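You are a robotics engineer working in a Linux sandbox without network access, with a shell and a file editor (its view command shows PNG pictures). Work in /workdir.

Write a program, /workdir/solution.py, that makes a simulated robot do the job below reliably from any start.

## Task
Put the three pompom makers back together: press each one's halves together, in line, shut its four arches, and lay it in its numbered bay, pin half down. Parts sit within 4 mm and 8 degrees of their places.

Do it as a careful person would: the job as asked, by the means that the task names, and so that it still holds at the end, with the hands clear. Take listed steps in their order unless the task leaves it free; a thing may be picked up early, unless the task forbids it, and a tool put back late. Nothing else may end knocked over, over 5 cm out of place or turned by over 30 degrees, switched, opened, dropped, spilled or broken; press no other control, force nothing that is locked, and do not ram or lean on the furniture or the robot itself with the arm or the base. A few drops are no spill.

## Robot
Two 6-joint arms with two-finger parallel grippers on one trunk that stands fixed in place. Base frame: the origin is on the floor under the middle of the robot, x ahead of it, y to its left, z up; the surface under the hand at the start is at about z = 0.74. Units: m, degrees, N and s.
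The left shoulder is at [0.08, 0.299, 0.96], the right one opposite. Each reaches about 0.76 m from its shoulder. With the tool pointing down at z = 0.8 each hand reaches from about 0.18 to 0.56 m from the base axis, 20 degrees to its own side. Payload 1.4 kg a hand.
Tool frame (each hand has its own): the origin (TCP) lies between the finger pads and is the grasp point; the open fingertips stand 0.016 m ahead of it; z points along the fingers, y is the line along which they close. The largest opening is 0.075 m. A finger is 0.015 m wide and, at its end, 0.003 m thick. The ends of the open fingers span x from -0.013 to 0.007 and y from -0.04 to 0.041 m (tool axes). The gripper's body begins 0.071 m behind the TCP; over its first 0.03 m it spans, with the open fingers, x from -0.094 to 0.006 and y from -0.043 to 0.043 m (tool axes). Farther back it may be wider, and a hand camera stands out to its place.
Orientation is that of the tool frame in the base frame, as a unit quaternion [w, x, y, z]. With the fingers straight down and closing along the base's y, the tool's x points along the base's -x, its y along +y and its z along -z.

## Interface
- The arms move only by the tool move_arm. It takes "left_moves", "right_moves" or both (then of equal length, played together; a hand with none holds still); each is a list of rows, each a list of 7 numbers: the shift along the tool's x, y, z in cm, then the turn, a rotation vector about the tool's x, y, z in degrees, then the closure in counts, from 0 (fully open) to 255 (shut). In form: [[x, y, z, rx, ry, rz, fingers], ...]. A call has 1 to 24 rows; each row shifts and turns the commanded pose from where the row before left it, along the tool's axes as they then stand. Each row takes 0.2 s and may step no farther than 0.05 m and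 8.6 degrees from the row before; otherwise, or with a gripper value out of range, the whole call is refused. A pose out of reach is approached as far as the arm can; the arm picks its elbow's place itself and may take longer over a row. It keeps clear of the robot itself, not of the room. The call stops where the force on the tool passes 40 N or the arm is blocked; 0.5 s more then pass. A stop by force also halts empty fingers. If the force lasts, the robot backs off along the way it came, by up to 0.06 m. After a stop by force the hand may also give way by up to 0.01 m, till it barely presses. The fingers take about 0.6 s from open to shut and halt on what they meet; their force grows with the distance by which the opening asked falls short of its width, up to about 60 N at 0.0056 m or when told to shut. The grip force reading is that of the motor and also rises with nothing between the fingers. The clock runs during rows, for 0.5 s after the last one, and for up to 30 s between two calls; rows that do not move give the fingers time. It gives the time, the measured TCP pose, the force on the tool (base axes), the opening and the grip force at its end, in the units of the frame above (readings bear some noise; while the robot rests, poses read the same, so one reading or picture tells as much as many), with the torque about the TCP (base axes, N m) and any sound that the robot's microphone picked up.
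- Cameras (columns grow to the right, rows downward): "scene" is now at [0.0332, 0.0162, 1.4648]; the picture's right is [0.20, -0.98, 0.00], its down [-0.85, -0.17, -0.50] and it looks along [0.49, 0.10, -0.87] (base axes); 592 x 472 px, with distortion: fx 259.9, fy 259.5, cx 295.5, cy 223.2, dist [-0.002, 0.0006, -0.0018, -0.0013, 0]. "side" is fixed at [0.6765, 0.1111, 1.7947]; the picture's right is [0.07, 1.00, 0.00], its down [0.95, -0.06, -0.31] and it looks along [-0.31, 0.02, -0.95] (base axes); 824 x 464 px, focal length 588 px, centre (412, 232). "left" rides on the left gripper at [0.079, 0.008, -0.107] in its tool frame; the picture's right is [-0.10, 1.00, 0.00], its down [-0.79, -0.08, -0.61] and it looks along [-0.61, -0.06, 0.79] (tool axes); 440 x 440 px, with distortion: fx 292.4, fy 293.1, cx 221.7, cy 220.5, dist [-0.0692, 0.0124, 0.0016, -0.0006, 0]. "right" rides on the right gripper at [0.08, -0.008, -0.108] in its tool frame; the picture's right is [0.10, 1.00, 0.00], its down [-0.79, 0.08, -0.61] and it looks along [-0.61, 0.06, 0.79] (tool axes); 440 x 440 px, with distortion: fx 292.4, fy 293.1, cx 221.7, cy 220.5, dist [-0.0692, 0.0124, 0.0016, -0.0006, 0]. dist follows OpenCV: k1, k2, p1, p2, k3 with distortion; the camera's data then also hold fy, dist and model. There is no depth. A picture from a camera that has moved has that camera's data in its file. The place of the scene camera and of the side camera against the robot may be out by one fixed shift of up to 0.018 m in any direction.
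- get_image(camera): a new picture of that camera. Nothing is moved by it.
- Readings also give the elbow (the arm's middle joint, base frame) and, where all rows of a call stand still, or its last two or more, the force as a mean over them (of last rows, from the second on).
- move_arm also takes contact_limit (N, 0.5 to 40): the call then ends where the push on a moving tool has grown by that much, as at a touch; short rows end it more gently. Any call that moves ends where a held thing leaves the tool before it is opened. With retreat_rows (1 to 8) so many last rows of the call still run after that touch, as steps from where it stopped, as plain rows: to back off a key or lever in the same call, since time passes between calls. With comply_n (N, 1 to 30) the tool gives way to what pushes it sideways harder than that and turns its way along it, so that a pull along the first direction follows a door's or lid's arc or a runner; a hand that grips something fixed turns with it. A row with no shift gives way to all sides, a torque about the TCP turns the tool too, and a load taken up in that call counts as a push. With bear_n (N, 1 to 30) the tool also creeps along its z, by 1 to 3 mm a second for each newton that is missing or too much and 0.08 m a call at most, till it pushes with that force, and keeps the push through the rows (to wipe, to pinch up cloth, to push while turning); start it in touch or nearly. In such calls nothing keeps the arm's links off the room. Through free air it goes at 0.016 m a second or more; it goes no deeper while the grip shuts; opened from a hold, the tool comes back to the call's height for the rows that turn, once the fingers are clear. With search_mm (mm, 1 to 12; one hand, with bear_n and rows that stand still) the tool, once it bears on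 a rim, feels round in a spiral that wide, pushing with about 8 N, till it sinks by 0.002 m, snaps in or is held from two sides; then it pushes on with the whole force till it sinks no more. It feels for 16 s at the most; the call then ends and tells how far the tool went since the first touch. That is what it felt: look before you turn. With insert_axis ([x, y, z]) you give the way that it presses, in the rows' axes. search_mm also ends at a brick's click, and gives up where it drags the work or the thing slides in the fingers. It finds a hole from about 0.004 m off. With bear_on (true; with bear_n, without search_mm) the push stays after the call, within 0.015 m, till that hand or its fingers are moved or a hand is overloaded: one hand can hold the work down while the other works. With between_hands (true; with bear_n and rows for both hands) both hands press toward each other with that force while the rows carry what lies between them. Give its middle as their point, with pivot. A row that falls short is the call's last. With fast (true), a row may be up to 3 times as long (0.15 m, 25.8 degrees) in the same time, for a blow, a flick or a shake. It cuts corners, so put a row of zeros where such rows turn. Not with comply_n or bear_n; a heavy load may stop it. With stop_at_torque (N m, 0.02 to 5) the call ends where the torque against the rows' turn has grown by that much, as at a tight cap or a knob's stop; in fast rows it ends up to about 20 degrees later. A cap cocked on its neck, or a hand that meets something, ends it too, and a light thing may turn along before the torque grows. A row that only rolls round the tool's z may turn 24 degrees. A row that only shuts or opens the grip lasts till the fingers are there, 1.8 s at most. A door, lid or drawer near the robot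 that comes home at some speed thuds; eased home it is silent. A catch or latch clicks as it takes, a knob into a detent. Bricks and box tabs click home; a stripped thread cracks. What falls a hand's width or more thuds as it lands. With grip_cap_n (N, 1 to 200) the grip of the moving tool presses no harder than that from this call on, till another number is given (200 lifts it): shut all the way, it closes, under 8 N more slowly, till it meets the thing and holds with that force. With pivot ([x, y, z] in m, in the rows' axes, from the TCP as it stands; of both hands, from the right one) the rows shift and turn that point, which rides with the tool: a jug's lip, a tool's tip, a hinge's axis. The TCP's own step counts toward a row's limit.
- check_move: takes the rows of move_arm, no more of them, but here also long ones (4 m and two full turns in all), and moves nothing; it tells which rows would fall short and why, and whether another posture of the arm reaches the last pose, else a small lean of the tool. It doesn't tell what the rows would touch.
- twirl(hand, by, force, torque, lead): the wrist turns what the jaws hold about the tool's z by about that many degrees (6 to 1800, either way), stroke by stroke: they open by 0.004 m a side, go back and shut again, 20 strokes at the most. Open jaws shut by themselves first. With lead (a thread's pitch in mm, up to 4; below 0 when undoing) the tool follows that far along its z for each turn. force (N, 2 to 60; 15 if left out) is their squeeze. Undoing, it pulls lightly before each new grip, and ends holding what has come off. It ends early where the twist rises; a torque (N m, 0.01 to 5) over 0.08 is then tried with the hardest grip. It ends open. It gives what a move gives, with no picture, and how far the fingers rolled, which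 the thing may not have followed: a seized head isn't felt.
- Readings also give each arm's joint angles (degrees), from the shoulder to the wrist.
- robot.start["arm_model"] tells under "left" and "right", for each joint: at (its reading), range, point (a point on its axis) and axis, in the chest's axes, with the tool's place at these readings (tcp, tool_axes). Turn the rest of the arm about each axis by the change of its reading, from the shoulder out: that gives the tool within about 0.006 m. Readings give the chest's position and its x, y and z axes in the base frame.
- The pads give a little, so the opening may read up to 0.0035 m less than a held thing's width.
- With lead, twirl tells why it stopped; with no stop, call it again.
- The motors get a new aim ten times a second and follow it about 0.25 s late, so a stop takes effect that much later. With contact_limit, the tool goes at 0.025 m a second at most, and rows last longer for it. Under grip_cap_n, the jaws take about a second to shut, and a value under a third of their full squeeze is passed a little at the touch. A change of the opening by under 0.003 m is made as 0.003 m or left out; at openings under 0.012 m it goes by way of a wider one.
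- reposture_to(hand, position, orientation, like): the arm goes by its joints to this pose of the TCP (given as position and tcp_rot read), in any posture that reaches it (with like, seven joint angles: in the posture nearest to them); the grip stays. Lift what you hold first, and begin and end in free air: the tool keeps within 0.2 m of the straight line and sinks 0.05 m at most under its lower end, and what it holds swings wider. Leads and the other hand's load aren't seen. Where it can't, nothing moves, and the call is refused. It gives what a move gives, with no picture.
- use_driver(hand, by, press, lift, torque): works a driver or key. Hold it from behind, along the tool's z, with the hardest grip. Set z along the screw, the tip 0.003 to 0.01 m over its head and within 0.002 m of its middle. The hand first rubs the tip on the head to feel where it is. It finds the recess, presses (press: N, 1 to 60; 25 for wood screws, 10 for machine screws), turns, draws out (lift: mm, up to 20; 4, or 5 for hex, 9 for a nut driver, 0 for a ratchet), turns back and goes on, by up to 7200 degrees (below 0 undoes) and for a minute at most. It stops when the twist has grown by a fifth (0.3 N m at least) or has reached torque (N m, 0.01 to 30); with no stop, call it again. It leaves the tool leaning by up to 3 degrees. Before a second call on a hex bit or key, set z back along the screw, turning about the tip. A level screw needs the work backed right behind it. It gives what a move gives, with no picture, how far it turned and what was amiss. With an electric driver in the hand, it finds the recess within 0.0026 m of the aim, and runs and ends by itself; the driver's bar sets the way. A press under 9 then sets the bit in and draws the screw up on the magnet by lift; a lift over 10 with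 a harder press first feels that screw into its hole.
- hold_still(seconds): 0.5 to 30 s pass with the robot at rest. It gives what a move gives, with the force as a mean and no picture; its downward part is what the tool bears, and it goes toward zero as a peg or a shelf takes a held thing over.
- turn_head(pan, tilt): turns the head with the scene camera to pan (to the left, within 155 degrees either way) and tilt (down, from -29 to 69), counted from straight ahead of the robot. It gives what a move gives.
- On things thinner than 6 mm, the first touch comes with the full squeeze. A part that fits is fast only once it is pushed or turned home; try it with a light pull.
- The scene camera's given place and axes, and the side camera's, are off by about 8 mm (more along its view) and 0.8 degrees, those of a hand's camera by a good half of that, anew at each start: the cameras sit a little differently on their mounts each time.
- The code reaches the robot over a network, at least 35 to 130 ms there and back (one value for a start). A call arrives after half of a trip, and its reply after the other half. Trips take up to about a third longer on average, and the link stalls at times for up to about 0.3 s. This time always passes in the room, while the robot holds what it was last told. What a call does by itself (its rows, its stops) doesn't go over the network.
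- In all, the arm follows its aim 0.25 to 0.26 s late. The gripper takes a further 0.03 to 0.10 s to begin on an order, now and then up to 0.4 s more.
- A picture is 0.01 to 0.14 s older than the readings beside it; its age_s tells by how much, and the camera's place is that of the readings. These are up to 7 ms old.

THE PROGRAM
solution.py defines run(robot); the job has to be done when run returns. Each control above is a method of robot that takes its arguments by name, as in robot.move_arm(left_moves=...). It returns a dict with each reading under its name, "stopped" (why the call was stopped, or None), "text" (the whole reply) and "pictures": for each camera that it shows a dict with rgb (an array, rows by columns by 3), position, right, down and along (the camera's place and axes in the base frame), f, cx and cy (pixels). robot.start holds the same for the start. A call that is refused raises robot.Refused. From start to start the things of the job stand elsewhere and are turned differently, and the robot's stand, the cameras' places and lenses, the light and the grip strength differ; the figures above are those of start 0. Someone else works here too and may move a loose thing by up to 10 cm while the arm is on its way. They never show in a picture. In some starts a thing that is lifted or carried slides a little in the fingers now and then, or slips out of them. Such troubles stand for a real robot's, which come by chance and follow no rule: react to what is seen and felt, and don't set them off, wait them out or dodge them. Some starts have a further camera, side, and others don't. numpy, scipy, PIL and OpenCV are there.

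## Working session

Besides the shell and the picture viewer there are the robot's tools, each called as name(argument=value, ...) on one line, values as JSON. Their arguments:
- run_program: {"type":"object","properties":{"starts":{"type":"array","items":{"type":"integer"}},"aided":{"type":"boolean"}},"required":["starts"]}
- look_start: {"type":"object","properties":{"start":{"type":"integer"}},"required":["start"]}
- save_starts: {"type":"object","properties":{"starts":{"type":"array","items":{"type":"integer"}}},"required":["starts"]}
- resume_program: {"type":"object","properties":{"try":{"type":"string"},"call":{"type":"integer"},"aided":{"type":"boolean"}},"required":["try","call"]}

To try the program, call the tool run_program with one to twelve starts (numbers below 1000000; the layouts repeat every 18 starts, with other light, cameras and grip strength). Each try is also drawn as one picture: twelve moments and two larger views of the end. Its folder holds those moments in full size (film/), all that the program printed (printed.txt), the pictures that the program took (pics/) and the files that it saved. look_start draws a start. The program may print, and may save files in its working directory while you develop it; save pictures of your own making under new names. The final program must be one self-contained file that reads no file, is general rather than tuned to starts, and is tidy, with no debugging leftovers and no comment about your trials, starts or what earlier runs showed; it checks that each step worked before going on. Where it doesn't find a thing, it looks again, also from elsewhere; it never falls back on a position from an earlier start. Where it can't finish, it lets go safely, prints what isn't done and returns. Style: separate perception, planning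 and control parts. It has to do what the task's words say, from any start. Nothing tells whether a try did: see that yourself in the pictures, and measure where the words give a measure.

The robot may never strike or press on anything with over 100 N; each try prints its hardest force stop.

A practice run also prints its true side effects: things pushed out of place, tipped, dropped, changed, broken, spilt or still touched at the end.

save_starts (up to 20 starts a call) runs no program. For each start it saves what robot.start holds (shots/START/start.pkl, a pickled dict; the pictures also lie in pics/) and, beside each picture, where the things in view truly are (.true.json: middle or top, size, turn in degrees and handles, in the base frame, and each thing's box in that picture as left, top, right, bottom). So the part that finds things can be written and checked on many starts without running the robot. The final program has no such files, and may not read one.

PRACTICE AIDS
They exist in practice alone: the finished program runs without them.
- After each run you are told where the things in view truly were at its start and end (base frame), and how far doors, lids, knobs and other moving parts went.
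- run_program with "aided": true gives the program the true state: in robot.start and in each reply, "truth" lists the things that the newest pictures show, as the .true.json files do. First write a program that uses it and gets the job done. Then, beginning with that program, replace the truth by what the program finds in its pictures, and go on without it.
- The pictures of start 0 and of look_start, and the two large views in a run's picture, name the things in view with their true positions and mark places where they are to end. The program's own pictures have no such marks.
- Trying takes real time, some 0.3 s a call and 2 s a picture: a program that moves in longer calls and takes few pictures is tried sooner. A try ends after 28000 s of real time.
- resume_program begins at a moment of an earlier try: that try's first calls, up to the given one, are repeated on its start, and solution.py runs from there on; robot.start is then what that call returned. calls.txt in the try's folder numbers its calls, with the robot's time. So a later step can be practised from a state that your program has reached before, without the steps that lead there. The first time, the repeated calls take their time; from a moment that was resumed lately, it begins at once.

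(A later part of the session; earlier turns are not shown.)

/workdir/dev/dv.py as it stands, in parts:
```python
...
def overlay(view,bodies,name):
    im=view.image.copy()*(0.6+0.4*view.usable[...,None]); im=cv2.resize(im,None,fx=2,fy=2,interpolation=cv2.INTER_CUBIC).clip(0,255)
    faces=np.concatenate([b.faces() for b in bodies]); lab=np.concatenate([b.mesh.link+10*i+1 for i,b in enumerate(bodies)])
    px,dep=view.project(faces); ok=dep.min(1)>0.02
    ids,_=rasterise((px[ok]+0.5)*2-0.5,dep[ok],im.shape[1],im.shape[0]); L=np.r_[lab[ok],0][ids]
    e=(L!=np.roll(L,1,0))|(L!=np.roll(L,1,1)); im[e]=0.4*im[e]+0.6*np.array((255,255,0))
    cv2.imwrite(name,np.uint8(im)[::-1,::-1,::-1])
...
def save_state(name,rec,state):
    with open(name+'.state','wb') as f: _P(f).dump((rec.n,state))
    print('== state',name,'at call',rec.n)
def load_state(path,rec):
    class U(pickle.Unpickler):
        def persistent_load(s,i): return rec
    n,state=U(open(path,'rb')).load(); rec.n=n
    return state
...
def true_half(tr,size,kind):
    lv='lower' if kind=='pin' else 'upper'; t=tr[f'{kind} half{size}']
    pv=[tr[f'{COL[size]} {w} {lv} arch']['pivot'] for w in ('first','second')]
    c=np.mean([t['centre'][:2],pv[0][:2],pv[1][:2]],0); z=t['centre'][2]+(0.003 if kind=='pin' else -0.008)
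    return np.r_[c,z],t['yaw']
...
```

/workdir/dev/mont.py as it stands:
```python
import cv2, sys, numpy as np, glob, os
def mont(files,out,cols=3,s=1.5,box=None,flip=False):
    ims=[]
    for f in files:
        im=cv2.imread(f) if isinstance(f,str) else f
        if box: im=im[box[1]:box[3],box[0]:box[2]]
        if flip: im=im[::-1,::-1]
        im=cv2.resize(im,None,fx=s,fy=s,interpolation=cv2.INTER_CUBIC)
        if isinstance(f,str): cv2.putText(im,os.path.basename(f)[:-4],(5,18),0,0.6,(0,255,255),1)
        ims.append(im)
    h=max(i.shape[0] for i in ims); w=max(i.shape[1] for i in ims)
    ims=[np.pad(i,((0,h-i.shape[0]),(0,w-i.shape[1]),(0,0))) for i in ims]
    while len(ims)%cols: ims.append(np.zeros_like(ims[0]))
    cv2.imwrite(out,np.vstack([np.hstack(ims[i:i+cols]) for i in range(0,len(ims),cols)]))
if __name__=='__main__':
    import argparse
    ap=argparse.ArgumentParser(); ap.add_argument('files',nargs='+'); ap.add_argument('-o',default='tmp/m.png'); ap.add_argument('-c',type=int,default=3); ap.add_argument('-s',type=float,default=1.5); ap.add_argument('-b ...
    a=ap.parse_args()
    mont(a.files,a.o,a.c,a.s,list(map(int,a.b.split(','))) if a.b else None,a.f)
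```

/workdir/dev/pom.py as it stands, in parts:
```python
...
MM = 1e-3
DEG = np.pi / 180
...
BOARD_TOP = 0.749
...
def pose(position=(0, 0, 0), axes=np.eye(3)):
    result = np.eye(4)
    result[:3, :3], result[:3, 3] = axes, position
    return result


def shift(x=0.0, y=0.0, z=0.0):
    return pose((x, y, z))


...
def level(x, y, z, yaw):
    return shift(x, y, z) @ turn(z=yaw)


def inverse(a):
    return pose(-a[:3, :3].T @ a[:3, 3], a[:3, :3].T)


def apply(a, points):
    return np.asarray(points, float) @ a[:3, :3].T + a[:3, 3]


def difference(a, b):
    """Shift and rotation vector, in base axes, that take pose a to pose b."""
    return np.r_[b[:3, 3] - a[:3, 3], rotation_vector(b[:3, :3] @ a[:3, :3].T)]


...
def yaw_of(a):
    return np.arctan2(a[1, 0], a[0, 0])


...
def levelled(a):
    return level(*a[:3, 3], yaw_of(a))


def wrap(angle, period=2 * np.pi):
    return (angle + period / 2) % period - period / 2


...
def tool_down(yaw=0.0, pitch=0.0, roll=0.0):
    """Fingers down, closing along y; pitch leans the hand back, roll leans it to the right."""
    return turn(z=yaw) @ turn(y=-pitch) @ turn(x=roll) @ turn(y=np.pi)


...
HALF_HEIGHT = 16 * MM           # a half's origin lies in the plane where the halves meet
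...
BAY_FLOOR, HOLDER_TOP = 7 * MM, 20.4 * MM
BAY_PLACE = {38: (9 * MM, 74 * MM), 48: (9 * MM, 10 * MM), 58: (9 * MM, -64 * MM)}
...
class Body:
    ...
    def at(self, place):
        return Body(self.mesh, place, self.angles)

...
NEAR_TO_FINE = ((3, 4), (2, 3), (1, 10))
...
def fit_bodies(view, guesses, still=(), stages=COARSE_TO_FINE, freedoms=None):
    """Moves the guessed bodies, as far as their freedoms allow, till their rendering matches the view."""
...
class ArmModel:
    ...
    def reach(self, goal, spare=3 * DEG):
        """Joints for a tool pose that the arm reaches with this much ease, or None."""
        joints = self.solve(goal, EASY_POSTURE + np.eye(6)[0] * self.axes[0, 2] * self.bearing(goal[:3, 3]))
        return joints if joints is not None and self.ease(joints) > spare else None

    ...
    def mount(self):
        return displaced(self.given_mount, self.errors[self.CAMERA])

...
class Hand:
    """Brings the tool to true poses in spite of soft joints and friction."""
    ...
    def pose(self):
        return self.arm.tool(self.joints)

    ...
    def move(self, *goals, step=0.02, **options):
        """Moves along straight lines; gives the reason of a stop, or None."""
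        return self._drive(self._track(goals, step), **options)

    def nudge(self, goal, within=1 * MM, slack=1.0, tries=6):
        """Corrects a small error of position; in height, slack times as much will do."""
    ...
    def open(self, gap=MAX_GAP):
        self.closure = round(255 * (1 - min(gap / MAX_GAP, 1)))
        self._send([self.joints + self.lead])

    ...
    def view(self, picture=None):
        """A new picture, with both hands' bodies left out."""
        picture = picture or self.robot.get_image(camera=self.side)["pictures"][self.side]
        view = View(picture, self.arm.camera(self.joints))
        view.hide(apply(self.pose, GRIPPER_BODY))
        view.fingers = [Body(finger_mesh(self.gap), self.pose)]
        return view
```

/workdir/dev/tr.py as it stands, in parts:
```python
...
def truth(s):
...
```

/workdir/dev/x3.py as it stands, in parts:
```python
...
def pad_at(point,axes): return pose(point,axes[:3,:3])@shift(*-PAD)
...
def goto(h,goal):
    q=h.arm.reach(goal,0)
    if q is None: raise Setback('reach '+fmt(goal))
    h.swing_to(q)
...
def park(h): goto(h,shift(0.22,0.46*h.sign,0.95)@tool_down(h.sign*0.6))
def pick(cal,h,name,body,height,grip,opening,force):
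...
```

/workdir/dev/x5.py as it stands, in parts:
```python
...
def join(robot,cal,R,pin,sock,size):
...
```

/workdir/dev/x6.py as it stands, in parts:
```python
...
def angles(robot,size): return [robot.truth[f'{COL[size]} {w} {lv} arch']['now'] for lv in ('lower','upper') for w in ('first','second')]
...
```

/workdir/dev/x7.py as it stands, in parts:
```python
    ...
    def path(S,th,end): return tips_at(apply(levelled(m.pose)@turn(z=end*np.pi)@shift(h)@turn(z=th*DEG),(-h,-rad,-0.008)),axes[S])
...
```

```bash
cd /workdir; cat dev/x6.py dev/x7.py dev/x8.py dev/tr.py dev/build.py solution.py; cat shots/0/pics/000_scene.true.json | head -c 3000
```

```text
from x5 import *
def angles(robot,size): return [robot.truth[f'{COL[size]} {w} {lv} arch']['now'] for lv in ('lower','upper') for w in ('first','second')]
def tips_at(point,axes): return pose(point,axes[:3,:3])@shift(-1.5*MM,0,-TIP)
def run(robot):
    robot=Rec(robot); size=48
    L,R,cal,holder,m=load_state('/workdir/runs/014_start0/pressed.state',robot)
    R.move(up(R.pose,0.05),step=0.01); R.move(up(R.pose,0.01),step=0.01); m=see_held(R,m); print(true_rel(robot.truth,size))
    spot=level(0.35,0.05,BOARD_TOP+HALF_HEIGHT,-55*DEG); g=spot@inverse(m.pose)
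    R.move(up(g,0.02)); R.move(g,step=0.004); R.open(disc_width(size)+0.016); m=m.at(spot); R.move(up(g,0.05)); R.open(); cal.forget('pin')
    m=see(cal,R,'m',m,BOARD_TOP+HALF_HEIGHT); park(R)
    axes={h:tool_down(20*DEG,0,-h.sign*35*DEG) for h in (L,R)}
    goto(L,tips_at(m.pose[:3,3]+(0,0,0.016),axes[L])@shift(z=-0.04)); m=see(cal,L,'m',m,BOARD_TOP+HALF_HEIGHT)
    L.shut(20); g=tips_at(m.pose[:3,3]+(0,0,0.017),axes[L])
    L.move(up(g,0.01),step=0.01); L.nudge(up(g,0.01),1*MM,2); L.move(up(g,-0.002),step=0.003,touching=True); print('touch',fd(difference(g,L.pose)))
    save_state('touch',robot,(L,R,cal,holder,m))
    for f in (4,8,12,16,10):
        L.push(np.array([0,0,-f])); L._send([L.joints+L.lead]*12)
        w=np.r_[robot.last['left_mean force'],robot.last['left_torque']]; tau=-L.arm.forward(L.joints,False)[1].T@w
        print(f,fd(difference(g,L.pose)),w,'lead',L.lead/DEG,'K',(tau/L.lead).round())
    h=hinge_reach(size); rad=size/2*MM+0.003
    def path(th): return tips_at(apply(levelled(m.pose)@shift(h)@turn(z=th*DEG),(-h,-rad,-0.008)),axes[R])
    goto(R,up(path(100),0.07)@shift(z=-0.06))
    poses=[up(path(205),0.04)]+[path(t) for t in (205,170,130,90,50,20,0)]
    P=[R.pose]+poses; rows=[]
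    for a,b in zip(P,P[1:]):
        s=inverse(a)@b; rows.append(np.r_[s[:3,3]*100,rotation_vector(s)/DEG].tolist()+[255])
    print(robot.check_move(right_moves=rows)['text'][:900])
    robot.get_image(camera='right'); robot.get_image(camera='side')
    save_state('hold',robot,(L,R,cal,holder,m))
from x6 import *
def run(robot):
    robot=Rec(robot); size=48
    L,R,cal,holder,m=load_state('/workdir/runs/015_start0/hold.state',robot)
    axes={h:tool_down(20*DEG,0,-h.sign*35*DEG) for h in (L,R)}
    h=hinge_reach(size); rad=size/2*MM+0.003
    def path(S,th,end): return tips_at(apply(levelled(m.pose)@turn(z=end*np.pi)@shift(h)@turn(z=th*DEG),(-h,-rad,-0.008)),axes[S])
    def rep(tag,S,H,g):
        robot.get_image(camera='side'); print(robot.n,tag,fd(difference(g,S.pose)),S.force,'H',fd(difference(p0,H.pose)),angles(robot,size),robot.truth['pin half48']['centre'][:2],robot.truth['pin half48']['yaw'],S.heard)
    for S,H,end in ((R,L,0),(L,R,1)):
        if end:
            S.push(np.zeros(3)); S.move(up(S.pose,0.02)); S.move(S.pose@shift(z=-0.06))
            g=tips_at(m.pose[:3,3]+(0,0,0.017),axes[H]); H.move(up(g,0.02)); H.nudge(up(g,0.02),1*MM,2); H.move(up(g,-0.002),step=0.003,touching=True); H.push(np.array([0,0,-10]))
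        p0=H.pose
        S.shut(20); g=path(S,205,end)
        S.move(up(g,0.04)); rep('above',S,H,up(g,0.04))
        S.move(g,step=0.01); rep('down',S,H,g); S.view()
        for a,b in ((205,140),(140,80),(80,30),(30,10),(10,0),(0,-6),(-6,-12)):
            S.move(*[path(S,t,end) for t in np.linspace(a,b,2+(a-b)//10)[1:]],step=0.01,touching=b<=0); rep(b,S,H,path(S,b,end))
        S.view(); S.move(path(S,25,end),step=0.01); S.move(up(S.pose,0.04))
        if not end: S.move(S.pose@shift(z=-0.04))
    L.move(L.pose@shift(z=-0.06)); park(L); R.push(np.zeros(3)); R.move(up(R.pose,0.02)); R.move(R.pose@shift(z=-0.05)); R.open()
    m.angles[:]=0; m=see(cal,R,'m',m,BOARD_TOP+HALF_HEIGHT); print(angles(robot,size))
    save_state('swept',robot,(L,R,cal,holder,m))
from x6 import *
import re
def check(robot,h,poses):
    P=[h.arm.tool(h.joints,False)]+poses; rows=[]
    for a,b in zip(P,P[1:]):
        s=inverse(a)@b; rows.append(np.r_[s[:3,3]*100,rotation_vector(s)/DEG].tolist()+[h.closure])
    return robot.check_move(**{h.side+'_moves':rows})['text']
def run(robot):
    robot=Rec(robot)
    L,R=Hand(robot,'left'),Hand(robot,'right'); L.partner,R.partner=R,L
    park(R); goto(L,shift(0.35,0.1,0.85)@tool_down()); L.shut(20); out=[]
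    for y in (0.08,0.3):
      for z in (0.757,0.80,0.9):
        for yaw,pitch,roll in ((0,0,0),(20,0,-35),(45,0,-35),(0,0,-35),(-30,0,-35),(70,0,-35),(-90,0,0),(0,-20,0),(0,25,0),(-60,20,0)):
            if (y,z)!=(0.08,0.757) and (yaw,pitch,roll) not in ((0,0,0),(20,0,-35),(-90,0,0)): continue
            ax=tool_down(yaw*DEG,pitch*DEG,roll*DEG)
            t=check(robot,L,[tips_at((x,y,z),ax) for x in np.arange(0.36,0.13,-0.01)])
            m=re.search(r'row (\d+): ([^;]*); short by ([\d.]+)',t)
            print(y,z,(yaw,pitch,roll),(round(0.36-0.01*(int(m.group(1))-1)+float(m.group(3)),3),m.group(2)) if m else t[:80])
    print(t[:600])
    goto(L,shift(0.3,0.3,0.9)@tool_down()); R.shut(20)
    c=np.array([0.36,0.0,0.85]); goto(R,tips_at(c,tool_down(20*DEG,0,35*DEG)))
    for roll in (0,10,20,35):
        ax=tool_down(20*DEG,0,-roll*DEG); n=np.array([-np.sin(20*DEG),np.cos(20*DEG),0])
        t=check(robot,L,[tips_at(c+n*d,ax) for d in np.arange(0.14,-0.09,-0.01)])
        m=re.search(r'row (\d+): ([^;]*); short by ([\d.]+)',t)
        print('hands',roll,(round(0.14-0.01*(int(m.group(1))-1)+float(m.group(3)),3),m.group(2)) if m else t[:80])
import json,numpy as np
def truth(s):
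    T={}
    for c in ('scene','side','left','right'):
        try:
            for t in json.load(open(f'/workdir/shots/{s%18}/pics/000_{c}.true.json'))['things']: T[(t['name'],tuple(t.get('size',())))]=t
        except FileNotFoundError: pass
    out={}
    for (k,sz),t in T.items():
        if 'half' in k: out[(int(round(sz[0]*1000-31)),k.split()[0])]=(*t['centre'][:2],np.radians(t['yaw']))
        if k=='work board': out['board']=t['centre'][:2]
    return out
import glob
open('/workdir/dev/pom.py','w').write(''.join(open(f).read() for f in sorted(glob.glob('/workdir/src/*.py'))).rstrip()+'\n')
import sys; sys.path.insert(0,'/workdir/dev')
from x8 import run
{"time_s": 0.0, "things": [{"name": "pin half", "centre": [0.386, 0.203, 0.762], "size": [0.069, 0.028, 0.026], "yaw": 8.0, "tilt": 0, "foot_top_z": [0.749, 0.775], "box": [254, 221, 263, 241]}, {"name": "pin half", "centre": [0.441, 0.498, 0.762], "size": [0.079, 0.035, 0.026], "yaw": -133.0, "tilt": 0, "foot_top_z": [0.749, 0.775], "box": [172, 195, 183, 211]}, {"name": "pin half", "centre": [0.45, 0.344, 0.762], "size": [0.089, 0.043, 0.026], "yaw": -1.0, "tilt": 0, "foot_top_z": [0.749, 0.775], "box": [216, 195, 230, 219]}, {"name": "socket half", "centre": [0.346, -0.232, 0.757], "size": [0.069, 0.028, 0.016], "yaw": 98.0, "tilt": 0, "foot_top_z": [0.749, 0.765], "box": [390, 262, 416, 272]}, {"name": "socket half", "centre": [0.332, 0.008, 0.757], "size": [0.079, 0.035, 0.016], "yaw": -83.0, "tilt": 0, "foot_top_z": [0.749, 0.765], "box": [305, 251, 332, 262]}, {"name": "socket half", "centre": [0.477, -0.17, 0.757], "size": [0.089, 0.043, 0.016], "yaw": -42.0, "tilt": 0, "foot_top_z": [0.749, 0.765], "box": [372, 216, 393, 233]}, {"name": "teal first upper arch", "centre": [0.341, -0.057, 0.754], "handles":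 [[0.354, -0.073, 0.754]], "moves": "turns", "axis": [0.0, 0.0, 1.0], "pivot": [0.336, -0.026, 0.754], "now": 168.0, "shut_open": [0.0, 180.0], "box": [328, 253, 357, 264]}, {"name": "teal second upper arch", "centre": [0.322, 0.073, 0.754], "handles": [[0.309, 0.089, 0.754]], "moves": "turns", "axis": [0.0, 0.0, 1.0], "pivot": [0.328, 0.042, 0.754], "now": 170.0, "shut_open": [0.0, 180.0], "box": [280, 252, 307, 263]}, {"name": "white first upper arch", "centre": [0.339, -0.177, 0.754], "handles": [[0.329, -0.163, 0.754]], "moves": "turns", "axis": [0.0, 0.0, 1.0], "pivot": [0.342, -0.203, 0.754], "now": 166.0, "shut_open": [0.0, 180.0], "box": [367, 262, 393, 272]}, {"name": "blue second upper arch", "centre": [0.419, -0.121, 0.754], "handles": [[0.395, -0.116, 0.754]], "moves": "turns", "axis": [0.0, 0.0, 1.0], "pivot": [0.448, -0.144, 0.754], "now": 169.0, "shut_open": [0.0, 180.0], "box": [349, 232, 374, 246]}, {"name": "work board", "centre": [0.436, 0.07, 0.744], "size": [0.88, 0.36, 0.009], "yaw": -90.0, "tilt": 0, "foot_top_z": [0.74, 0.749], "box": [149, 167, 454, 311]}, {"name": "white second lower arch", "centre": [0.331, 0.196, 0.76], "handles": [[0.317, 0.185, 0.76]], "moves": "turns", "axis": [0.0, 0.0, 1.0], "pivot": [0.357, 0.199, 0.76], "now": 168.0, "shut_open": [0.0, 180.0], "box": [251, 236, 260, 260]}, {"name": "blue second lower arch", "centre": [0.374, 0.343, 0.761], "handles": [[0.353, 0.33, 0.76]], "moves": "turns", "axis": [0.0, 0.0, 1.0], "pivot": [0.411, 0.345, 0.76], "now": 170.0, "shut_open": [0.0, 180.0], "box": [204, 214, 221, 240]}, {"name": "white first lower arch", "centre": [0.44, 0.212, 0.76], "handles": [[0.453, 0.224, 0.76]], "moves": "turns", "axis": [0.0, 0.0, 1.0], "pivot": [0.415, 0.207, 0.76], "now": 172.0, "shut_open": [0.0,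 180.0], "box": [256, 204, 264, 224]}, {"name": "teal first lower arc
```

View /workdir/start0/pics/000_side.png

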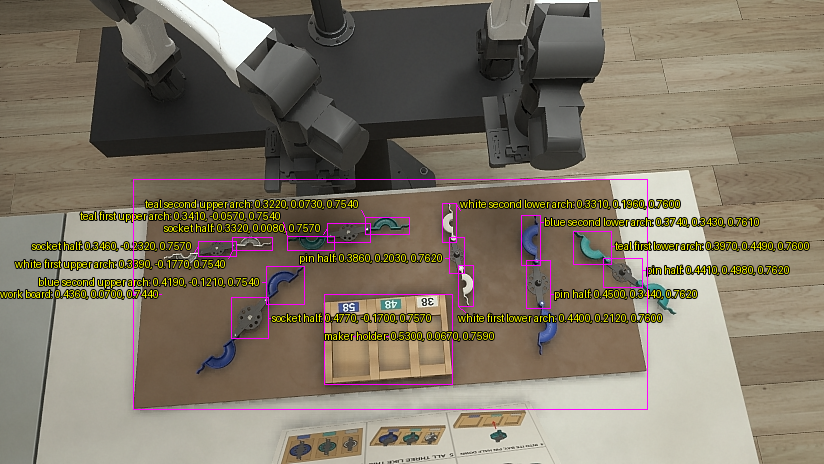

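```bash
cd /workdir; ls runs/016_start0 runs/016_start0/film; cat runs/016_start0/printed.txt | tail -30; python - <<'E'
import json
for s in (0,):
    T={}
    for c in ('scene','side','left','right'):
        d=json.load(open(f'shots/{s}/pics/000_{c}.true.json'))
        print(c,[k for k in d if k!='things'])
        for t in d['things']:
            if 'arch' not in t['name'] and 'half' not in t['name']: T[t['name']+str(t.get('size'))]=t
    for t in T.values(): print({k:v for k,v in t.items() if k!='box'})
E
```

```text
runs/016_start0:
calls.txt
calls_full.txt
film
film.png
o182.jpg
pics
printed.txt
solution.py
swept.state

runs/016_start0/film:
00_145s.png
01_154s.png
02_162s.png
03_172s.png
04_181s.png
05_192s.png
06_217s.png
07_229s.png
08_242s.png
09_257s.png
10_273s.png
11_280s.png
121 above [-1.0 -0.8 -0.6 | 0.1 0.3 0.1] [-7.9 -4.7  0.1] H [-0.1 0.0 0.0 | -0.0 0.0 -0.0] [170.0, 169.1, 168.1, 170.2] [0.35, 0.054] 123.0 
123 down [-0.0 0.6 0.6 | 0.0 0.2 0.2] [-1.9 -1.1  1.4] H [-0.1 -0.0 -0.0 | -0.0 -0.0 -0.0] [170.0, 169.1, 168.1, 170.2] [0.35, 0.054] 123.0 
126 140 [-0.6 2.3 -3.5 | -0.2 0.2 0.0] [ 5.   2.7 -1.5] H [-0.2 0.1 0.0 | -0.0 0.0 0.0] [170.0, 134.3, 168.1, 138.0] [0.35, 0.054] 123.0 
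128 80 [1.1 -1.8 -1.9 | 0.3 -0.3 -0.1] [ 4.2  1.  -2.1] H [-0.2 0.1 0.0 | -0.0 0.0 0.0] [170.0, 90.7, 168.1, 97.9] [0.35, 0.054] 123.0 
130 30 [-3.2 -1.0 0.6 | -0.5 0.3 -0.1] [-3.2 -2.7  0.8] H [-0.3 0.1 0.0 | -0.0 0.0 -0.0] [170.0, 30.8, 168.1, 32.9] [0.35, 0.054] 123.0 
132 10 [1.7 -0.1 2.3 | 0.0 -0.4 0.0] [-1.3 -2.2  1.4] H [-0.3 0.2 0.0 | 0.0 -0.0 -0.1] [170.0, 0.0, 168.1, -0.0] [0.35, 0.054] 123.0 
134 0 [-0.4 -7.0 2.5 | -1.1 0.9 -0.3] [-3.5 -5.2  2.6] H [-0.3 0.3 -0.1 | 0.1 0.0 -0.1] [170.0, 0.0, 168.1, -0.0] [0.35, 0.054] 123.0 
136 -6 [-1.9 -10.1 3.0 | -1.4 1.4 -0.5] [-4.5 -6.5  3.6] H [-0.3 0.5 -0.2 | 0.1 0.0 -0.0] [170.0, 0.0, 168.1, -0.0] [0.35, 0.055] 124.0 
138 -12 [-3.6 -13.5 3.4 | -2.0 2.4 -0.7] [-1.7 -6.3  2.8] H [-0.4 1.2 -0.2 | 0.1 0.1 0.1] [170.0, 0.0, 168.1, -0.0] [0.351, 0.055] 124.0 
154 above [-0.2 1.4 -1.9 | 0.2 0.5 -0.0] [0.2 0.8 2.4] H [0.2 0.0 0.1 | 0.0 -0.1 0.1] [170.0, 0.0, 168.1, 0.0] [0.352, 0.056] 124.0 
156 down [-1.4 0.3 5.7 | 0.0 0.4 -0.1] [0.2 0.4 2.2] H [0.2 0.0 0.1 | 0.0 -0.1 0.1] [170.0, 0.0, 168.1, 0.0] [0.352, 0.056] 124.0 
159 140 [-20.8 -41.4 4.6 | 0.1 0.5 -0.1] [ 0.6 -0.3  4.1] H [0.2 0.0 0.1 | 0.0 -0.1 0.1] [170.0, 0.0, 168.2, 0.0] [0.352, 0.056] 124.0 
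161 80 [-2.7 -0.8 -0.7 | 0.3 -0.3 0.4] [-1.8  1.4  1.7] H [0.3 0.1 0.1 | 0.0 -0.1 0.1] [75.0, 0.0, 80.2, 0.0] [0.352, 0.056] 124.0 
163 30 [0.1 0.5 1.2 | 0.1 -0.1 0.3] [-1.6  0.6  2. ] H [0.3 0.2 0.1 | 0.1 -0.1 0.1] [21.6, 0.0, 25.3, 0.0] [0.352, 0.056] 124.0 
165 10 [0.1 0.4 0.9 | 0.2 -0.1 0.2] [-2.4  2.   2. ] H [0.3 0.2 0.1 | 0.1 -0.1 0.1] [-0.0, 0.0, 4.0, 0.0] [0.352, 0.056] 124.0 
167 0 [3.2 2.4 0.2 | -0.0 -0.7 0.5] [-3.1  2.6  3.6] H [0.3 0.2 0.1 | 0.1 -0.1 0.1] [-0.0, 0.0, -0.0, 0.0] [0.352, 0.056] 124.0 
169 -6 [5.4 4.3 0.2 | 0.6 -0.8 0.5] [0.5 2.3 0.9] H [0.2 0.2 0.1 | 0.0 -0.1 0.1] [-0.0, 0.0, -0.0, 0.0] [0.352, 0.056] 124.0 
171 -12 [7.6 5.7 -0.2 | 0.4 -1.1 1.0] [1.1 2.3 1.8] H [-0.1 -0.1 0.1 | -0.0 0.0 0.1] [-0.0, 0.0, -0.0, 0.0] [0.351, 0.056] 124.0 
182 r m agr 0.86 moved [0.9 4.8 1.7 | 0.5 -0.1 0.5] -> (350.0,53.6,17.0 yaw -55.2 tilt 0.4) [-1.  7. -0. -3.] True
[0.0, 0.0, 0.0, 0.0]
== state swept at call 182
scene ['time_s']
side ['time_s']
left ['time_s']
right ['time_s']
{'name': 'work board', 'centre': [0.436, 0.07, 0.744], 'size': [0.88, 0.36, 0.009], 'yaw': -90.0, 'tilt': 0, 'foot_top_z': [0.74, 0.749]}
{'name': 'maker holder', 'centre': [0.53, 0.067, 0.759], 'size': [0.214, 0.138, 0.021], 'yaw': -90.0, 'tilt': 0, 'foot_top_z': [0.749, 0.77]}
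```

```bash
cd /workdir; cat > dev/x9.py <<'E'
from x6 import *
def bay(holder,size): return levelled(holder.pose)@shift(*BAY_PLACE[size],BAY_FLOOR+HALF_HEIGHT)
def true_bay(tr,size):
    c,yaw=true_half(tr,size,'pin'); t=tr['maker holder']; H=level(*t['centre'][:2],BOARD_TOP,(t['yaw']+90)*DEG)
    return (apply(inverse(H),c)-(*BAY_PLACE[size],BAY_FLOOR+HALF_HEIGHT))*1e3,(yaw-t['yaw']-90+90)%180-90,tr[f'pin half{size}']['tilt']
def over(h,holder,m,size):
    v=h.view(); up_=m.at(h.pose@m.pose)
    fr=[np.r_[.004,.004,.001,.005,.005,.01],np.r_[[.0007]*3,[.01]*3,[.005]*4]]
    fits=fit_bodies(v,[holder,up_],stages=NEAR_TO_FINE,freedoms=fr)
    overlay(v,[f.body for f in fits]+v.fingers,f'o{h.robot.n:03d}.jpg')
    rel=difference(bay(fits[0].body,size),fits[1].body.pose)
    print(h.robot.n,'over',fd(rel),[round(f.agreement,2) for f in fits],'true',true_bay(h.robot.truth,size))
    return fits[0].body.at(level(*fits[0].body.pose[:2,3],BOARD_TOP,yaw_of(fits[0].body.pose))),rel
def run(robot):
    robot=Rec(robot); size=48
    L,R,cal,holder,m=load_state('/workdir/runs/016_start0/swept.state',robot)
    park(R); L.open(); m.angles[:]=0; m=m.at(levelled(m.pose))
    grip=pad_at((0,0,6.5*MM),tool_down(-20*DEG,30*DEG))
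    m=pick(cal,L,'m',m,BOARD_TOP+HALF_HEIGHT,grip,size*MM+0.016,30); m.angles[:]=0
    print(angles(robot,size))
    g=lambda dz,dx=0,dy=0: shift(dx,dy,dz)@bay(holder,size)@inverse(m.pose)
    goto(L,g(0.05,-0.07)); holder,m=see(cal,L,'holder',holder,BOARD_TOP,held=m); m.angles[:]=0
    L.move(g(0.04),g(0.02),step=0.01)
    for k in range(5):
        holder,rel=over(L,holder,m,size)
        if np.linalg.norm(rel[:2])<0.8*MM: break
        L.nudge(g(0.018),0.5*MM,3)
    save_state('over',robot,(L,R,cal,holder,m))
    for dz in (0.008,0.003,0,-0.003):
        L.move(g(dz),step=0.002,touching=True); print(robot.n,dz,fd(difference(g(0),L.pose)),L.force); over(L,holder,m,size)
    L.move(g(0),step=0.002,touching=True)
    L.open(size*MM+0.014); L.move(up(L.pose,0.04),step=0.01); L.open()
    v=L.view(); mm=m.at(bay(holder,size))
    fits=fit_bodies(v,[holder,mm]); overlay(v,[f.body for f in fits]+v.fingers,f'o{robot.n:03d}.jpg')
    print(fd(difference(bay(fits[0].body,size),fits[1].body.pose)),[f.agreement for f in fits],fits[1].body.angles/DEG,true_bay(robot.truth,size),angles(robot,size))
    park(L)
E
sed -i 's/from x[0-9a-z]* import/from x9 import/' solution.py; python dev/build.py
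```

```text
(no output)
```

resume_program(try="016_start0", call=182, aided=true)

```text
start 0: the program ran to its end; ended at 345 s after 37 calls; force stops 0; side effects: none; picture: runs/018_start0/film.png
truly, at the start (base frame, m): pin half middle [0.386, 0.203, 0.762], turned 8.0 degrees; pin half middle [0.441, 0.498, 0.762], turned -133.0 degrees; pin half middle [0.45, 0.344, 0.762], turned -1.0 degrees; socket half middle [0.346, -0.232, 0.757], turned 98.0 degrees; socket half middle [0.332, 0.008, 0.757], turned -83.0 degrees; socket half middle [0.477, -0.17, 0.757], turned -42.0 degrees; teal first upper arch middle [0.341, -0.057, 0.754], turned to 168.0 degrees (shut 0.0, open 180.0); teal second upper arch middle [0.322, 0.073, 0.754], turned to 170.0 degrees (shut 0.0, open 180.0); white first upper arch middle [0.339, -0.177, 0.754], turned to 166.0 degrees (shut 0.0, open 180.0); blue second upper arch middle [0.419, -0.121, 0.754], turned to 169.0 degrees (shut 0.0, open 180.0); work board middle [0.436, 0.07, 0.744], turned -90.0 degrees; white second lower arch middle [0.331, 0.196, 0.76], turned to 168.0 degrees (shut 0.0, open 180.0); blue second lower arch middle [0.374, 0.343, 0.761], turned to 170.0 degrees (shut 0.0, open 180.0); white first lower arch middle [0.44, 0.212, 0.76], turned to 172.0 degrees (shut 0.0, open 180.0); teal first lower arch middle [0.397, 0.449, 0.76], turned to 170.0 degrees (shut 0.0, open 180.0); maker holder middle [0.53, 0.067, 0.759], turned -90.0 degrees
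truly, at the end (base frame, m): pin half middle [0.386, 0.203, 0.762], turned 8.0 degrees; pin half middle [0.541, 0.077, 0.77], turned 179.0 degrees; pin half middle [0.45, 0.344, 0.762], turned -1.0 degrees; socket half middle [0.346, -0.232, 0.757], turned 98.0 degrees; socket half middle [0.541, 0.077, 0.782], turned 180.0 degrees; socket half middle [0.477, -0.17, 0.757], turned -42.0 degrees; blue second lower arch middle [0.374, 0.343, 0.761], turned to 170.0 degrees (shut 0.0, open 180.0); white second upper arch middle [0.355, -0.286, 0.754], turned to 171.0 degrees (shut 0.0, open 180.0); pompom kit box middle [0.344, -0.709, 0.758], turned 3.0 degrees; white second lower arch middle [0.331, 0.196, 0.76], turned to 168.0 degrees (shut 0.0, open 180.0); white first upper arch middle [0.339, -0.177, 0.754], turned to 166.0 degrees (shut 0.0, open 180.0); blue first lower arch middle [0.526, 0.345, 0.761], turned to 168.0 degrees (shut 0.0, open 180.0); white first lower arch middle [0.44, 0.213, 0.76], turned to 172.0 degrees (shut 0.0, open 180.0); blue second upper arch middle [0.419, -0.121, 0.754], turned to 169.0 degrees (shut 0.0, open 180.0); blue first upper arch middle [0.536, -0.218, 0.754], turned to 170.0 degrees (shut 0.0, open 180.0)
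truly, parts that move: teal first upper arch turns from 0 (shut) to 180 (open) degrees: 168 at the start, -0 to 168.2 on the way, 0 at the end; teal second upper arch turns from 0 (shut) to 180 (open) degrees: 170 at the start, -0 to 170.2 on the way, -0 at the end; white first upper arch turns from 0 (shut) to 180 (open) degrees: 166 at the start, 166 to 166 on the way, 166 at the end; blue second upper arch turns from 0 (shut) to 180 (open) degrees: 169 at the start, 169 to 169 on the way, 169 at the end; white second lower arch turns from 0 (shut) to 180 (open) degrees: 168 at the start, 168 to 168 on the way, 168 at the end; blue second lower arch turns from 0 (shut) to 180 (open) degrees: 170 at the start, 170 to 170 on the way, 170 at the end; white first lower arch turns from 0 (shut) to 180 (open) degrees: 172 at the start, 172 to 172 on the way, 172 at the end; teal first lower arch turns from 0 (shut) to 180 (open) degrees: 170 at the start, -0 to 170 on the way, 0 at the end
188 l m agr 0.83 moved [-1.4 1.6 -0.4 | -1.1 -0.5 1.3] -> (349.7,54.4,16.8 yaw -54.2 tilt 1.0) [-1. -1. -1. -1.] True
190 l m agr 0.83 moved [0.1 -2.0 -0.2 | 1.3 0.2 -1.0] -> (349.9,52.3,16.5 yaw -55.1 tilt 0.4) [-0. -1. -0. -1.] True
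   at grip [-0.2 0.1 1.0 | 0.0 -0.1 0.1] [-0.2 0.1 1.0 | 0.0 -0.1 0.1] [-0.9  2.2  1.1]
196 l held agr 0.8 moved [1.9 0.5 -0.0 | -0.0 0.0 -0.0] [-0. -1. -0. -1.] gap 0.0479
[0.0, -0.0, -0.0, -0.0]
198 l holder agr 0.63 moved [-0.1 -0.9 -0.6 | -0.3 -0.6 0.1] -> (531.9,66.8,-0.3 yaw 1.0 tilt 0.4) [] True
     held agr 0.87 moved [-0.1 -0.1 -0.0 | 0.0 0.0 0.1] rel [-60.6 10.1 74.3 | 0.5 0.4 0.2] sd [0.06 0.02 0.04] [0.11 0.06 0.06]
200 over [0.6 -1.9 21.6 | -0.1 0.3 -0.1] [0.6, 0.85] true (array([ 1., -1., 21.]), 0.0, 0)
204 over [-0.4 -0.3 17.7 | 0.3 0.1 0.1] [0.6, 0.85] true (array([ 0.,  1., 17.]), 0.0, 0)
== state over at call 204
205 0.008 [-0.4 -0.5 8.9 | 0.1 -0.4 -0.1] [-0.2 -1.3  0.4]
206 over [0.0 -0.4 9.6 | -0.1 -0.5 0.1] [0.55, 0.86] true (array([1.  , 0.67, 9.  ]), 0.0, 1)
207 0.003 [-1.6 0.5 1.7 | -0.0 0.3 0.0] [-4.3  2.5  0.8]
208 over [-1.2 -0.0 2.4 | -0.7 0.1 0.2] [0.53, 0.84] true (array([-1.  ,  1.33,  2.  ]), 0.0, 0)
209 0 [0.5 -0.3 1.1 | -0.0 -0.2 -0.0] [-2.1  0.8  1.3]
210 over [1.0 -0.6 1.9 | -0.6 -0.5 0.3] [0.54, 0.84] true (array([2.  , 0.67, 1.  ]), 0.0, 1)
211 -0.003 [1.1 -0.9 0.6 | -0.2 -0.4 -0.1] [0.3 0.1 2.8]
212 over [1.9 -0.9 1.5 | -0.7 -0.5 0.3] [0.54, 0.84] true (array([2.  , 0.33, 1.  ]), 0.0, 1)
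[-6.3 4.9 8.0 | 6.5 2.6 0.6] [0.5856619477272034, 0.4961712956428528] [ 3.07 -4.53  2.96 -3.13] (array([2.  , 0.33, 1.  ]), -1.0, 0) [0.0, 0.0, 0.0, -0.0]
```

```bash
cd /workdir; ls runs/018_start0/*.jpg; python dev/mont.py runs/018_start0/o196.jpg runs/018_start0/o198.jpg runs/018_start0/o204.jpg runs/018_start0/o21[5-9].jpg -o tmp/m.png -c 2 -s 0.7
```

```text
runs/018_start0/o188.jpg
runs/018_start0/o190.jpg
runs/018_start0/o196.jpg
runs/018_start0/o198.jpg
runs/018_start0/o200.jpg
runs/018_start0/o204.jpg
runs/018_start0/o206.jpg
runs/018_start0/o208.jpg
runs/018_start0/o210.jpg
runs/018_start0/o212.jpg
runs/018_start0/o217.jpg
```

View /workdir/tmp/m.png

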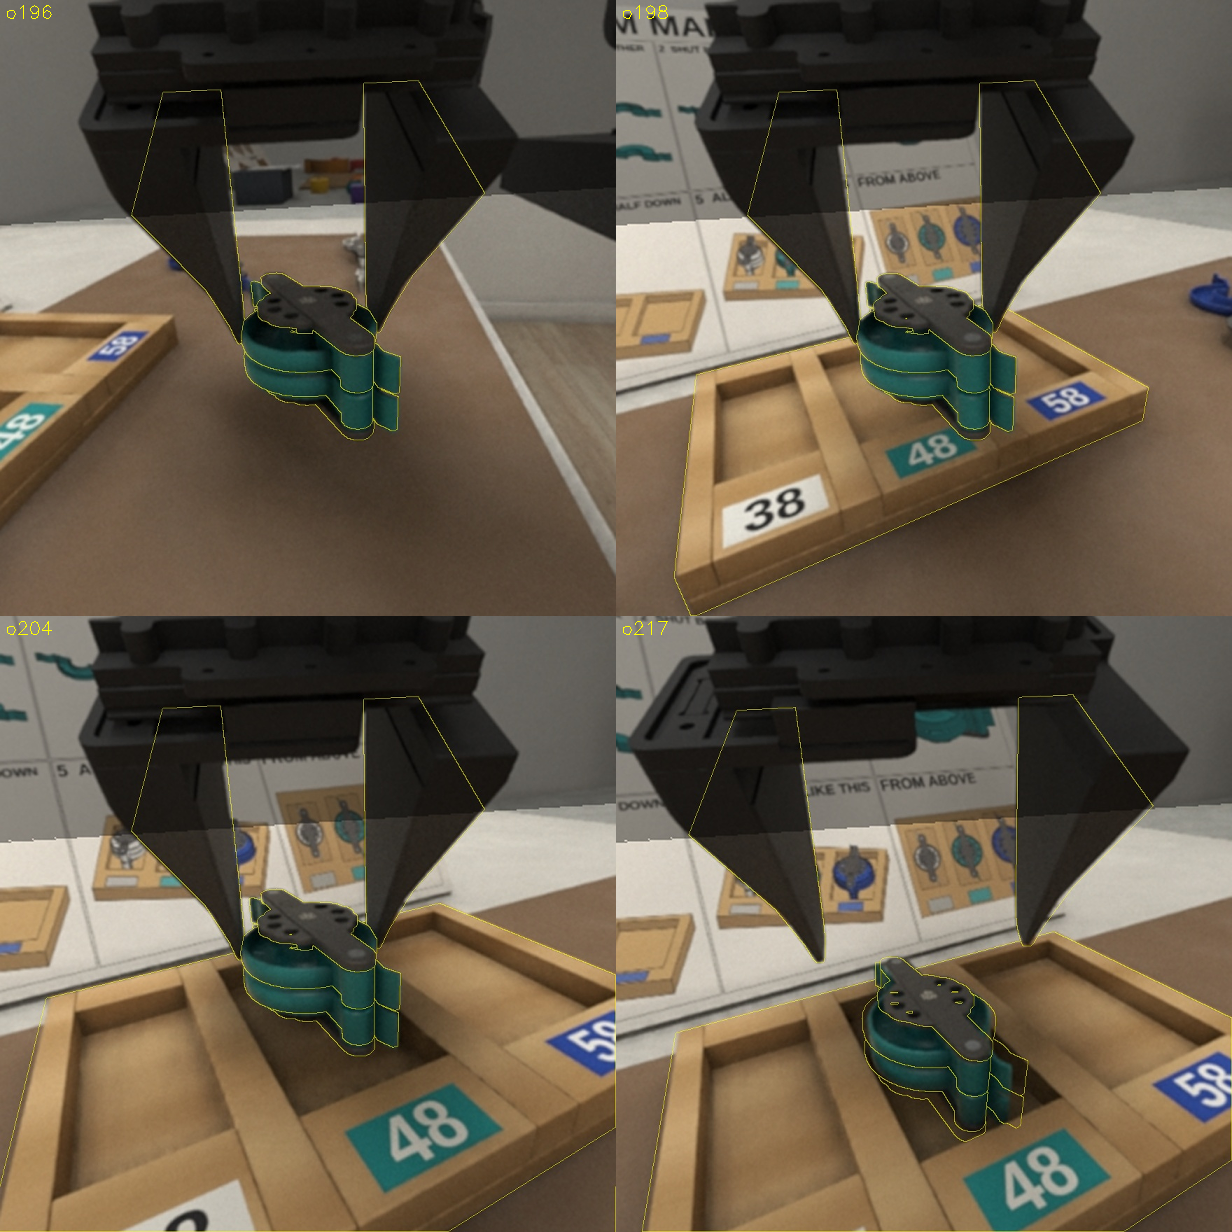

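```bash
cd /workdir; export OMP_NUM_THREADS=1; cat > tmp/t1.py <<'E'
import sys; sys.path.insert(0,'dev')
from x3 import *
class Rb: pass
rb=Rb(); rb.start=pickle.load(open('shots/0/start.pkl','rb'))
L=Hand(rb,'left'); print(L.arm.limits/DEG); print(L.arm.points); print(L.arm.mount())
for s in range(18):
    st=pickle.load(open(f'shots/{s}/start.pkl','rb')); T=truth(s)
    print(s,'board',T['board'],'L',st['left_position'],'R',st['right_position'],'chest',st['chest position'],list(st['pictures'])[3:],' '.join(f"{k[0]}{k[1][0]}({v[0]:.2f},{v[1]:.2f},{np.degrees(wrap(v[2],np.pi)):.0f})" for k,v in sorted((k,v) for k,v in T.items() if k!='board')))
m=L.arm.mount()
for h in (0.35,0.4,0.45,0.5):
  for x in (0.28,0.36,0.44):
    row=[]
    for y in (0.05,0.2,0.35):
        ok=[]
        for p in range(-35,15,5):
            ax=tool_down(0,p*DEG); g=pose(np.array([x,y,BOARD_TOP+h])-ax[:3,:3]@m[:3,3],ax[:3,:3])
            if L.arm.reach(g) is not None: ok.append(p)
        row.append((min(ok),max(ok)) if ok else None)
    print(h,x,row)
E
python tmp/t1.py
```

```text
[[-148.  173.]
 [ -88.  118.]
 [   2.  175.]
 [ -88.   88.]
 [   2.  178.]
 [-118.  118.]]
[[0.06 0.3  0.92]
 [0.08 0.3  0.96]
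 [0.07 0.3  1.22]
 [0.31 0.29 1.27]
 [0.35 0.29 1.2 ]
 [0.31 0.29 1.16]]
[[-0.1  -0.79 -0.61  0.08]
 [ 1.   -0.08 -0.06  0.01]
 [ 0.   -0.61  0.79 -0.11]
 [ 0.    0.    0.    1.  ]]
0 board [0.436, 0.07] L [0.2698, 0.2886, 1.0301] R [0.27, -0.0268, 0.9686] chest [0.0001, 0.0001, 0.9602] ['side'] 38p(0.39,0.20,8) 38s(0.35,-0.23,-82) 48p(0.44,0.50,47) 48s(0.33,0.01,-83) 58p(0.45,0.34,-1) 58s(0.48,-0.17,-42)
1 board [0.436, -0.08] L [0.311, 0.1202, 0.9692] R [0.3428, -0.1948, 0.9685] chest [0.0, -0.0001, 0.96] ['side'] 38p(0.37,0.06,13) 38s(0.35,-0.15,-37) 48p(0.40,0.37,7) 48s(0.40,-0.30,21) 58p(0.40,0.18,32) 58s(0.39,-0.46,35)
2 board [0.386, -0.08] L [0.3023, 0.1393, 0.9688] R [0.3111, -0.1182, 1.0006] chest [-0.0, -0.0, 0.9599] ['side'] 38p(0.37,0.12,16) 38s(0.38,-0.53,-55) 48p(0.41,0.30,18) 48s(0.30,-0.11,59) 58p(0.39,0.21,-6) 58s(0.34,-0.37,8)Traceback (most recent call last):
  File "/workdir/tmp/t1.py", line 8, in <module>
    print(s,'board',T['board'],'L',st['left_position'],'R',st['right_position'],'chest',st['chest position'],list(st['pictures'])[3:],' '.join(f"{k[0]}{k[1][0]}({v[0]:.2f},{v[1]:.2f},{np.degrees(wrap(v[2],np.pi)):.0f})" for k,v in sorted((k,v) for k,v in T.items() if k!='board')))
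                    ~^^^^^^^^^
KeyError: 'board'
```

```bash
cd /workdir; export OMP_NUM_THREADS=1; sed -i "s/T\['board'\]/T.get('board')/; s/'L',st\['left_position'\],'R',st\['right_position'\],'chest',st\['chest position'\],//" tmp/t1.py; python tmp/t1.py | tail -31
```

```text
 [ 0.    0.    0.    1.  ]]
0 board [0.436, 0.07] ['side'] 38p(0.39,0.20,8) 38s(0.35,-0.23,-82) 48p(0.44,0.50,47) 48s(0.33,0.01,-83) 58p(0.45,0.34,-1) 58s(0.48,-0.17,-42)
1 board [0.436, -0.08] ['side'] 38p(0.37,0.06,13) 38s(0.35,-0.15,-37) 48p(0.40,0.37,7) 48s(0.40,-0.30,21) 58p(0.40,0.18,32) 58s(0.39,-0.46,35)
2 board [0.386, -0.08] ['side'] 38p(0.37,0.12,16) 38s(0.38,-0.53,-55) 48p(0.41,0.30,18) 48s(0.30,-0.11,59) 58p(0.39,0.21,-6) 58s(0.34,-0.37,8)
3 board None ['side'] 38p(0.44,0.08,83) 38s(0.54,-0.36,6) 48p(0.60,0.45,45) 48s(0.45,-0.09,-23) 58p(0.48,0.33,-38) 58s(0.51,-0.26,-31)
4 board [0.436, -0.08] ['side'] 38p(0.33,0.14,-43) 38s(0.39,-0.43,7) 48p(0.41,0.34,-44) 48s(0.33,-0.05,69) 58p(0.35,0.24,-54) 58s(0.43,-0.31,22)
5 board [0.386, 0.02] ['side'] 38p(0.28,0.13,-55) 38s(0.44,-0.37,-23) 48p(0.38,0.45,-26) 48s(0.41,-0.15,-10) 58p(0.42,0.33,-16) 58s(0.34,-0.26,-3)
6 board [0.436, -0.08] ['side'] 38p(0.39,0.07,-18) 38s(0.35,-0.47,-79) 48p(0.36,0.35,-88) 48s(0.47,-0.24,-14) 58p(0.50,0.24,-83) 58s(0.51,-0.34,-7)
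7 board [0.436, -0.08] ['side'] 38p(0.37,0.16,56) 38s(0.43,-0.48,81) 48p(0.33,0.31,-78) 48s(0.36,-0.26,29) 58p(0.50,0.29,74) 58s(0.42,-0.34,4)
8 board None ['side'] 38p(0.58,0.29,-13) 38s(0.52,-0.57,-60) 48p(0.60,0.18,-12) 48s(0.48,-0.22,-73) 58p(0.52,0.08,14) 58s(0.56,-0.47,-28)
9 board None ['side'] 38p(0.34,0.12,43) 38s(0.43,-0.41,41) 48p(0.34,0.40,42) 48s(0.41,-0.01,-77) 58p(0.48,0.20,-64) 58s(0.44,-0.30,24)
10 board [0.436, -0.03] ['side'] 38p(0.43,0.13,-1) 38s(0.35,-0.38,-15) 48p(0.43,0.36,11) 48s(0.32,-0.04,57) 58p(0.49,0.22,-44) 58s(0.42,-0.29,4)
11 board [0.486, -0.13] ['side'] 38p(0.40,-0.05,-7) 38s(0.49,-0.56,78) 48p(0.43,0.22,31) 48s(0.45,-0.24,-50) 58p(0.47,0.13,6) 58s(0.42,-0.46,-84)
12 board [0.536, 0.02] ['side'] 38p(0.47,0.09,60) 38s(0.49,-0.41,22) 48p(0.56,0.47,35) 48s(0.46,-0.34,1) 58p(0.48,0.27,60) 58s(0.61,-0.24,19)
13 board [0.486, -0.08] ['side'] 38p(0.40,0.04,73) 38s(0.40,-0.49,36) 48p(0.46,0.34,-24) 48s(0.44,-0.13,-73) 58p(0.54,0.22,9) 58s(0.52,-0.41,-57)
14 board [0.536, 0.02] ['side'] 38p(0.45,0.17,51) 38s(0.53,-0.42,-87) 48p(0.58,0.38,11) 48s(0.57,-0.15,8) 58p(0.52,0.28,6) 58s(0.58,-0.24,11)
15 board None ['side'] 38p(0.48,0.02,-85) 38s(0.54,-0.46,-18) 48p(0.56,0.39,-26) 48s(0.49,-0.22,16) 58p(0.50,0.28,19) 58s(0.52,-0.29,4)
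16 board [0.436, 0.07] ['side'] 38p(0.36,0.11,-23) 38s(0.48,-0.33,17) 48p(0.38,0.52,32) 48s(0.34,-0.09,59) 58p(0.39,0.23,6) 58s(0.48,-0.23,17)
17 board [0.536, -0.13] ['side'] 38p(0.47,-0.03,-34) 38s(0.47,-0.53,23) 48p(0.58,0.27,-4) 48s(0.48,-0.20,-70) 58p(0.52,0.13,6) 58s(0.54,-0.38,36)
0.35 0.28 [None, (-5, 10), (-5, 10)]
0.35 0.36 [None, (10, 10), (10, 10)]
0.35 0.44 [None, None, None]
0.4 0.28 [None, None, None]
0.4 0.36 [None, None, None]
0.4 0.44 [None, None, None]
0.45 0.28 [None, None, None]
0.45 0.36 [None, None, None]
0.45 0.44 [None, None, None]
0.5 0.28 [None, None, None]
0.5 0.36 [None, None, None]
0.5 0.44 [None, None, None]
```

save_starts(starts=[18,19,20,21,22,23,24,25,26,27,28,29,30,31,32,33,34,35])

```text
shots/18: start.pkl, pics/000_scene.true.json, pics/000_right.true.json, pics/000_left.true.json, pics/000_side.true.json
shots/19: start.pkl, pics/000_scene.true.json, pics/000_right.true.json, pics/000_left.true.json, pics/000_side.true.json
shots/20: start.pkl, pics/000_scene.true.json, pics/000_right.true.json, pics/000_left.true.json, pics/000_side.true.json
shots/21: start.pkl, pics/000_scene.true.json, pics/000_right.true.json, pics/000_left.true.json, pics/000_side.true.json
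shots/22: start.pkl, pics/000_scene.true.json, pics/000_right.true.json, pics/000_left.true.json, pics/000_side.true.json
shots/23: start.pkl, pics/000_scene.true.json, pics/000_right.true.json, pics/000_left.true.json, pics/000_side.true.json
shots/24: start.pkl, pics/000_scene.true.json, pics/000_right.true.json, pics/000_left.true.json, pics/000_side.true.json
shots/25: start.pkl, pics/000_scene.true.json, pics/000_right.true.json, pics/000_left.true.json, pics/000_side.true.json
shots/26: start.pkl, pics/000_scene.true.json, pics/000_right.true.json, pics/000_left.true.json, pics/000_side.true.json
shots/27: start.pkl, pics/000_scene.true.json, pics/000_right.true.json, pics/000_left.true.json, pics/000_side.true.json
shots/28: start.pkl, pics/000_scene.true.json, pics/000_right.true.json, pics/000_left.true.json, pics/000_side.true.json
shots/29: start.pkl, pics/000_scene.true.json, pics/000_right.true.json, pics/000_left.true.json, pics/000_side.true.json
shots/30: start.pkl, pics/000_scene.true.json, pics/000_right.true.json, pics/000_left.true.json, pics/000_side.true.json
shots/31: start.pkl, pics/000_scene.true.json, pics/000_right.true.json, pics/000_left.true.json, pics/000_side.true.json
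shots/32: start.pkl, pics/000_scene.true.json, pics/000_right.true.json, pics/000_left.true.json, pics/000_side.true.json
shots/33: start.pkl, pics/000_scene.true.json, pics/000_right.true.json, pics/000_left.true.json, pics/000_side.true.json
shots/34: start.pkl, pics/000_scene.true.json, pics/000_right.true.json, pics/000_left.true.json, pics/000_side.true.json
shots/35: start.pkl, pics/000_scene.true.json, pics/000_right.true.json, pics/000_left.true.json, pics/000_side.true.json
```

```bash
cd /workdir; cat dev/mont.py; python dev/mont.py shots/{1,3,5,8,11,12,14,17,2}/pics/000_scene.png -o tmp/m.png -c 3 -s 0.85
```

```text
import cv2, sys, numpy as np, glob, os
def mont(files,out,cols=3,s=1.5,box=None,flip=False):
    ims=[]
    for f in files:
        im=cv2.imread(f) if isinstance(f,str) else f
        if box: im=im[box[1]:box[3],box[0]:box[2]]
        if flip: im=im[::-1,::-1]
        im=cv2.resize(im,None,fx=s,fy=s,interpolation=cv2.INTER_CUBIC)
        if isinstance(f,str): cv2.putText(im,os.path.basename(f)[:-4],(5,18),0,0.6,(0,255,255),1)
        ims.append(im)
    h=max(i.shape[0] for i in ims); w=max(i.shape[1] for i in ims)
    ims=[np.pad(i,((0,h-i.shape[0]),(0,w-i.shape[1]),(0,0))) for i in ims]
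    while len(ims)%cols: ims.append(np.zeros_like(ims[0]))
    cv2.imwrite(out,np.vstack([np.hstack(ims[i:i+cols]) for i in range(0,len(ims),cols)]))
if __name__=='__main__':
    import argparse
    ap=argparse.ArgumentParser(); ap.add_argument('files',nargs='+'); ap.add_argument('-o',default='tmp/m.png'); ap.add_argument('-c',type=int,default=3); ap.add_argument('-s',type=float,default=1.5); ap.add_argument('-b'); ap.add_argument('-f',action='store_true')
    a=ap.parse_args()
    mont(a.files,a.o,a.c,a.s,list(map(int,a.b.split(','))) if a.b else None,a.f)
```

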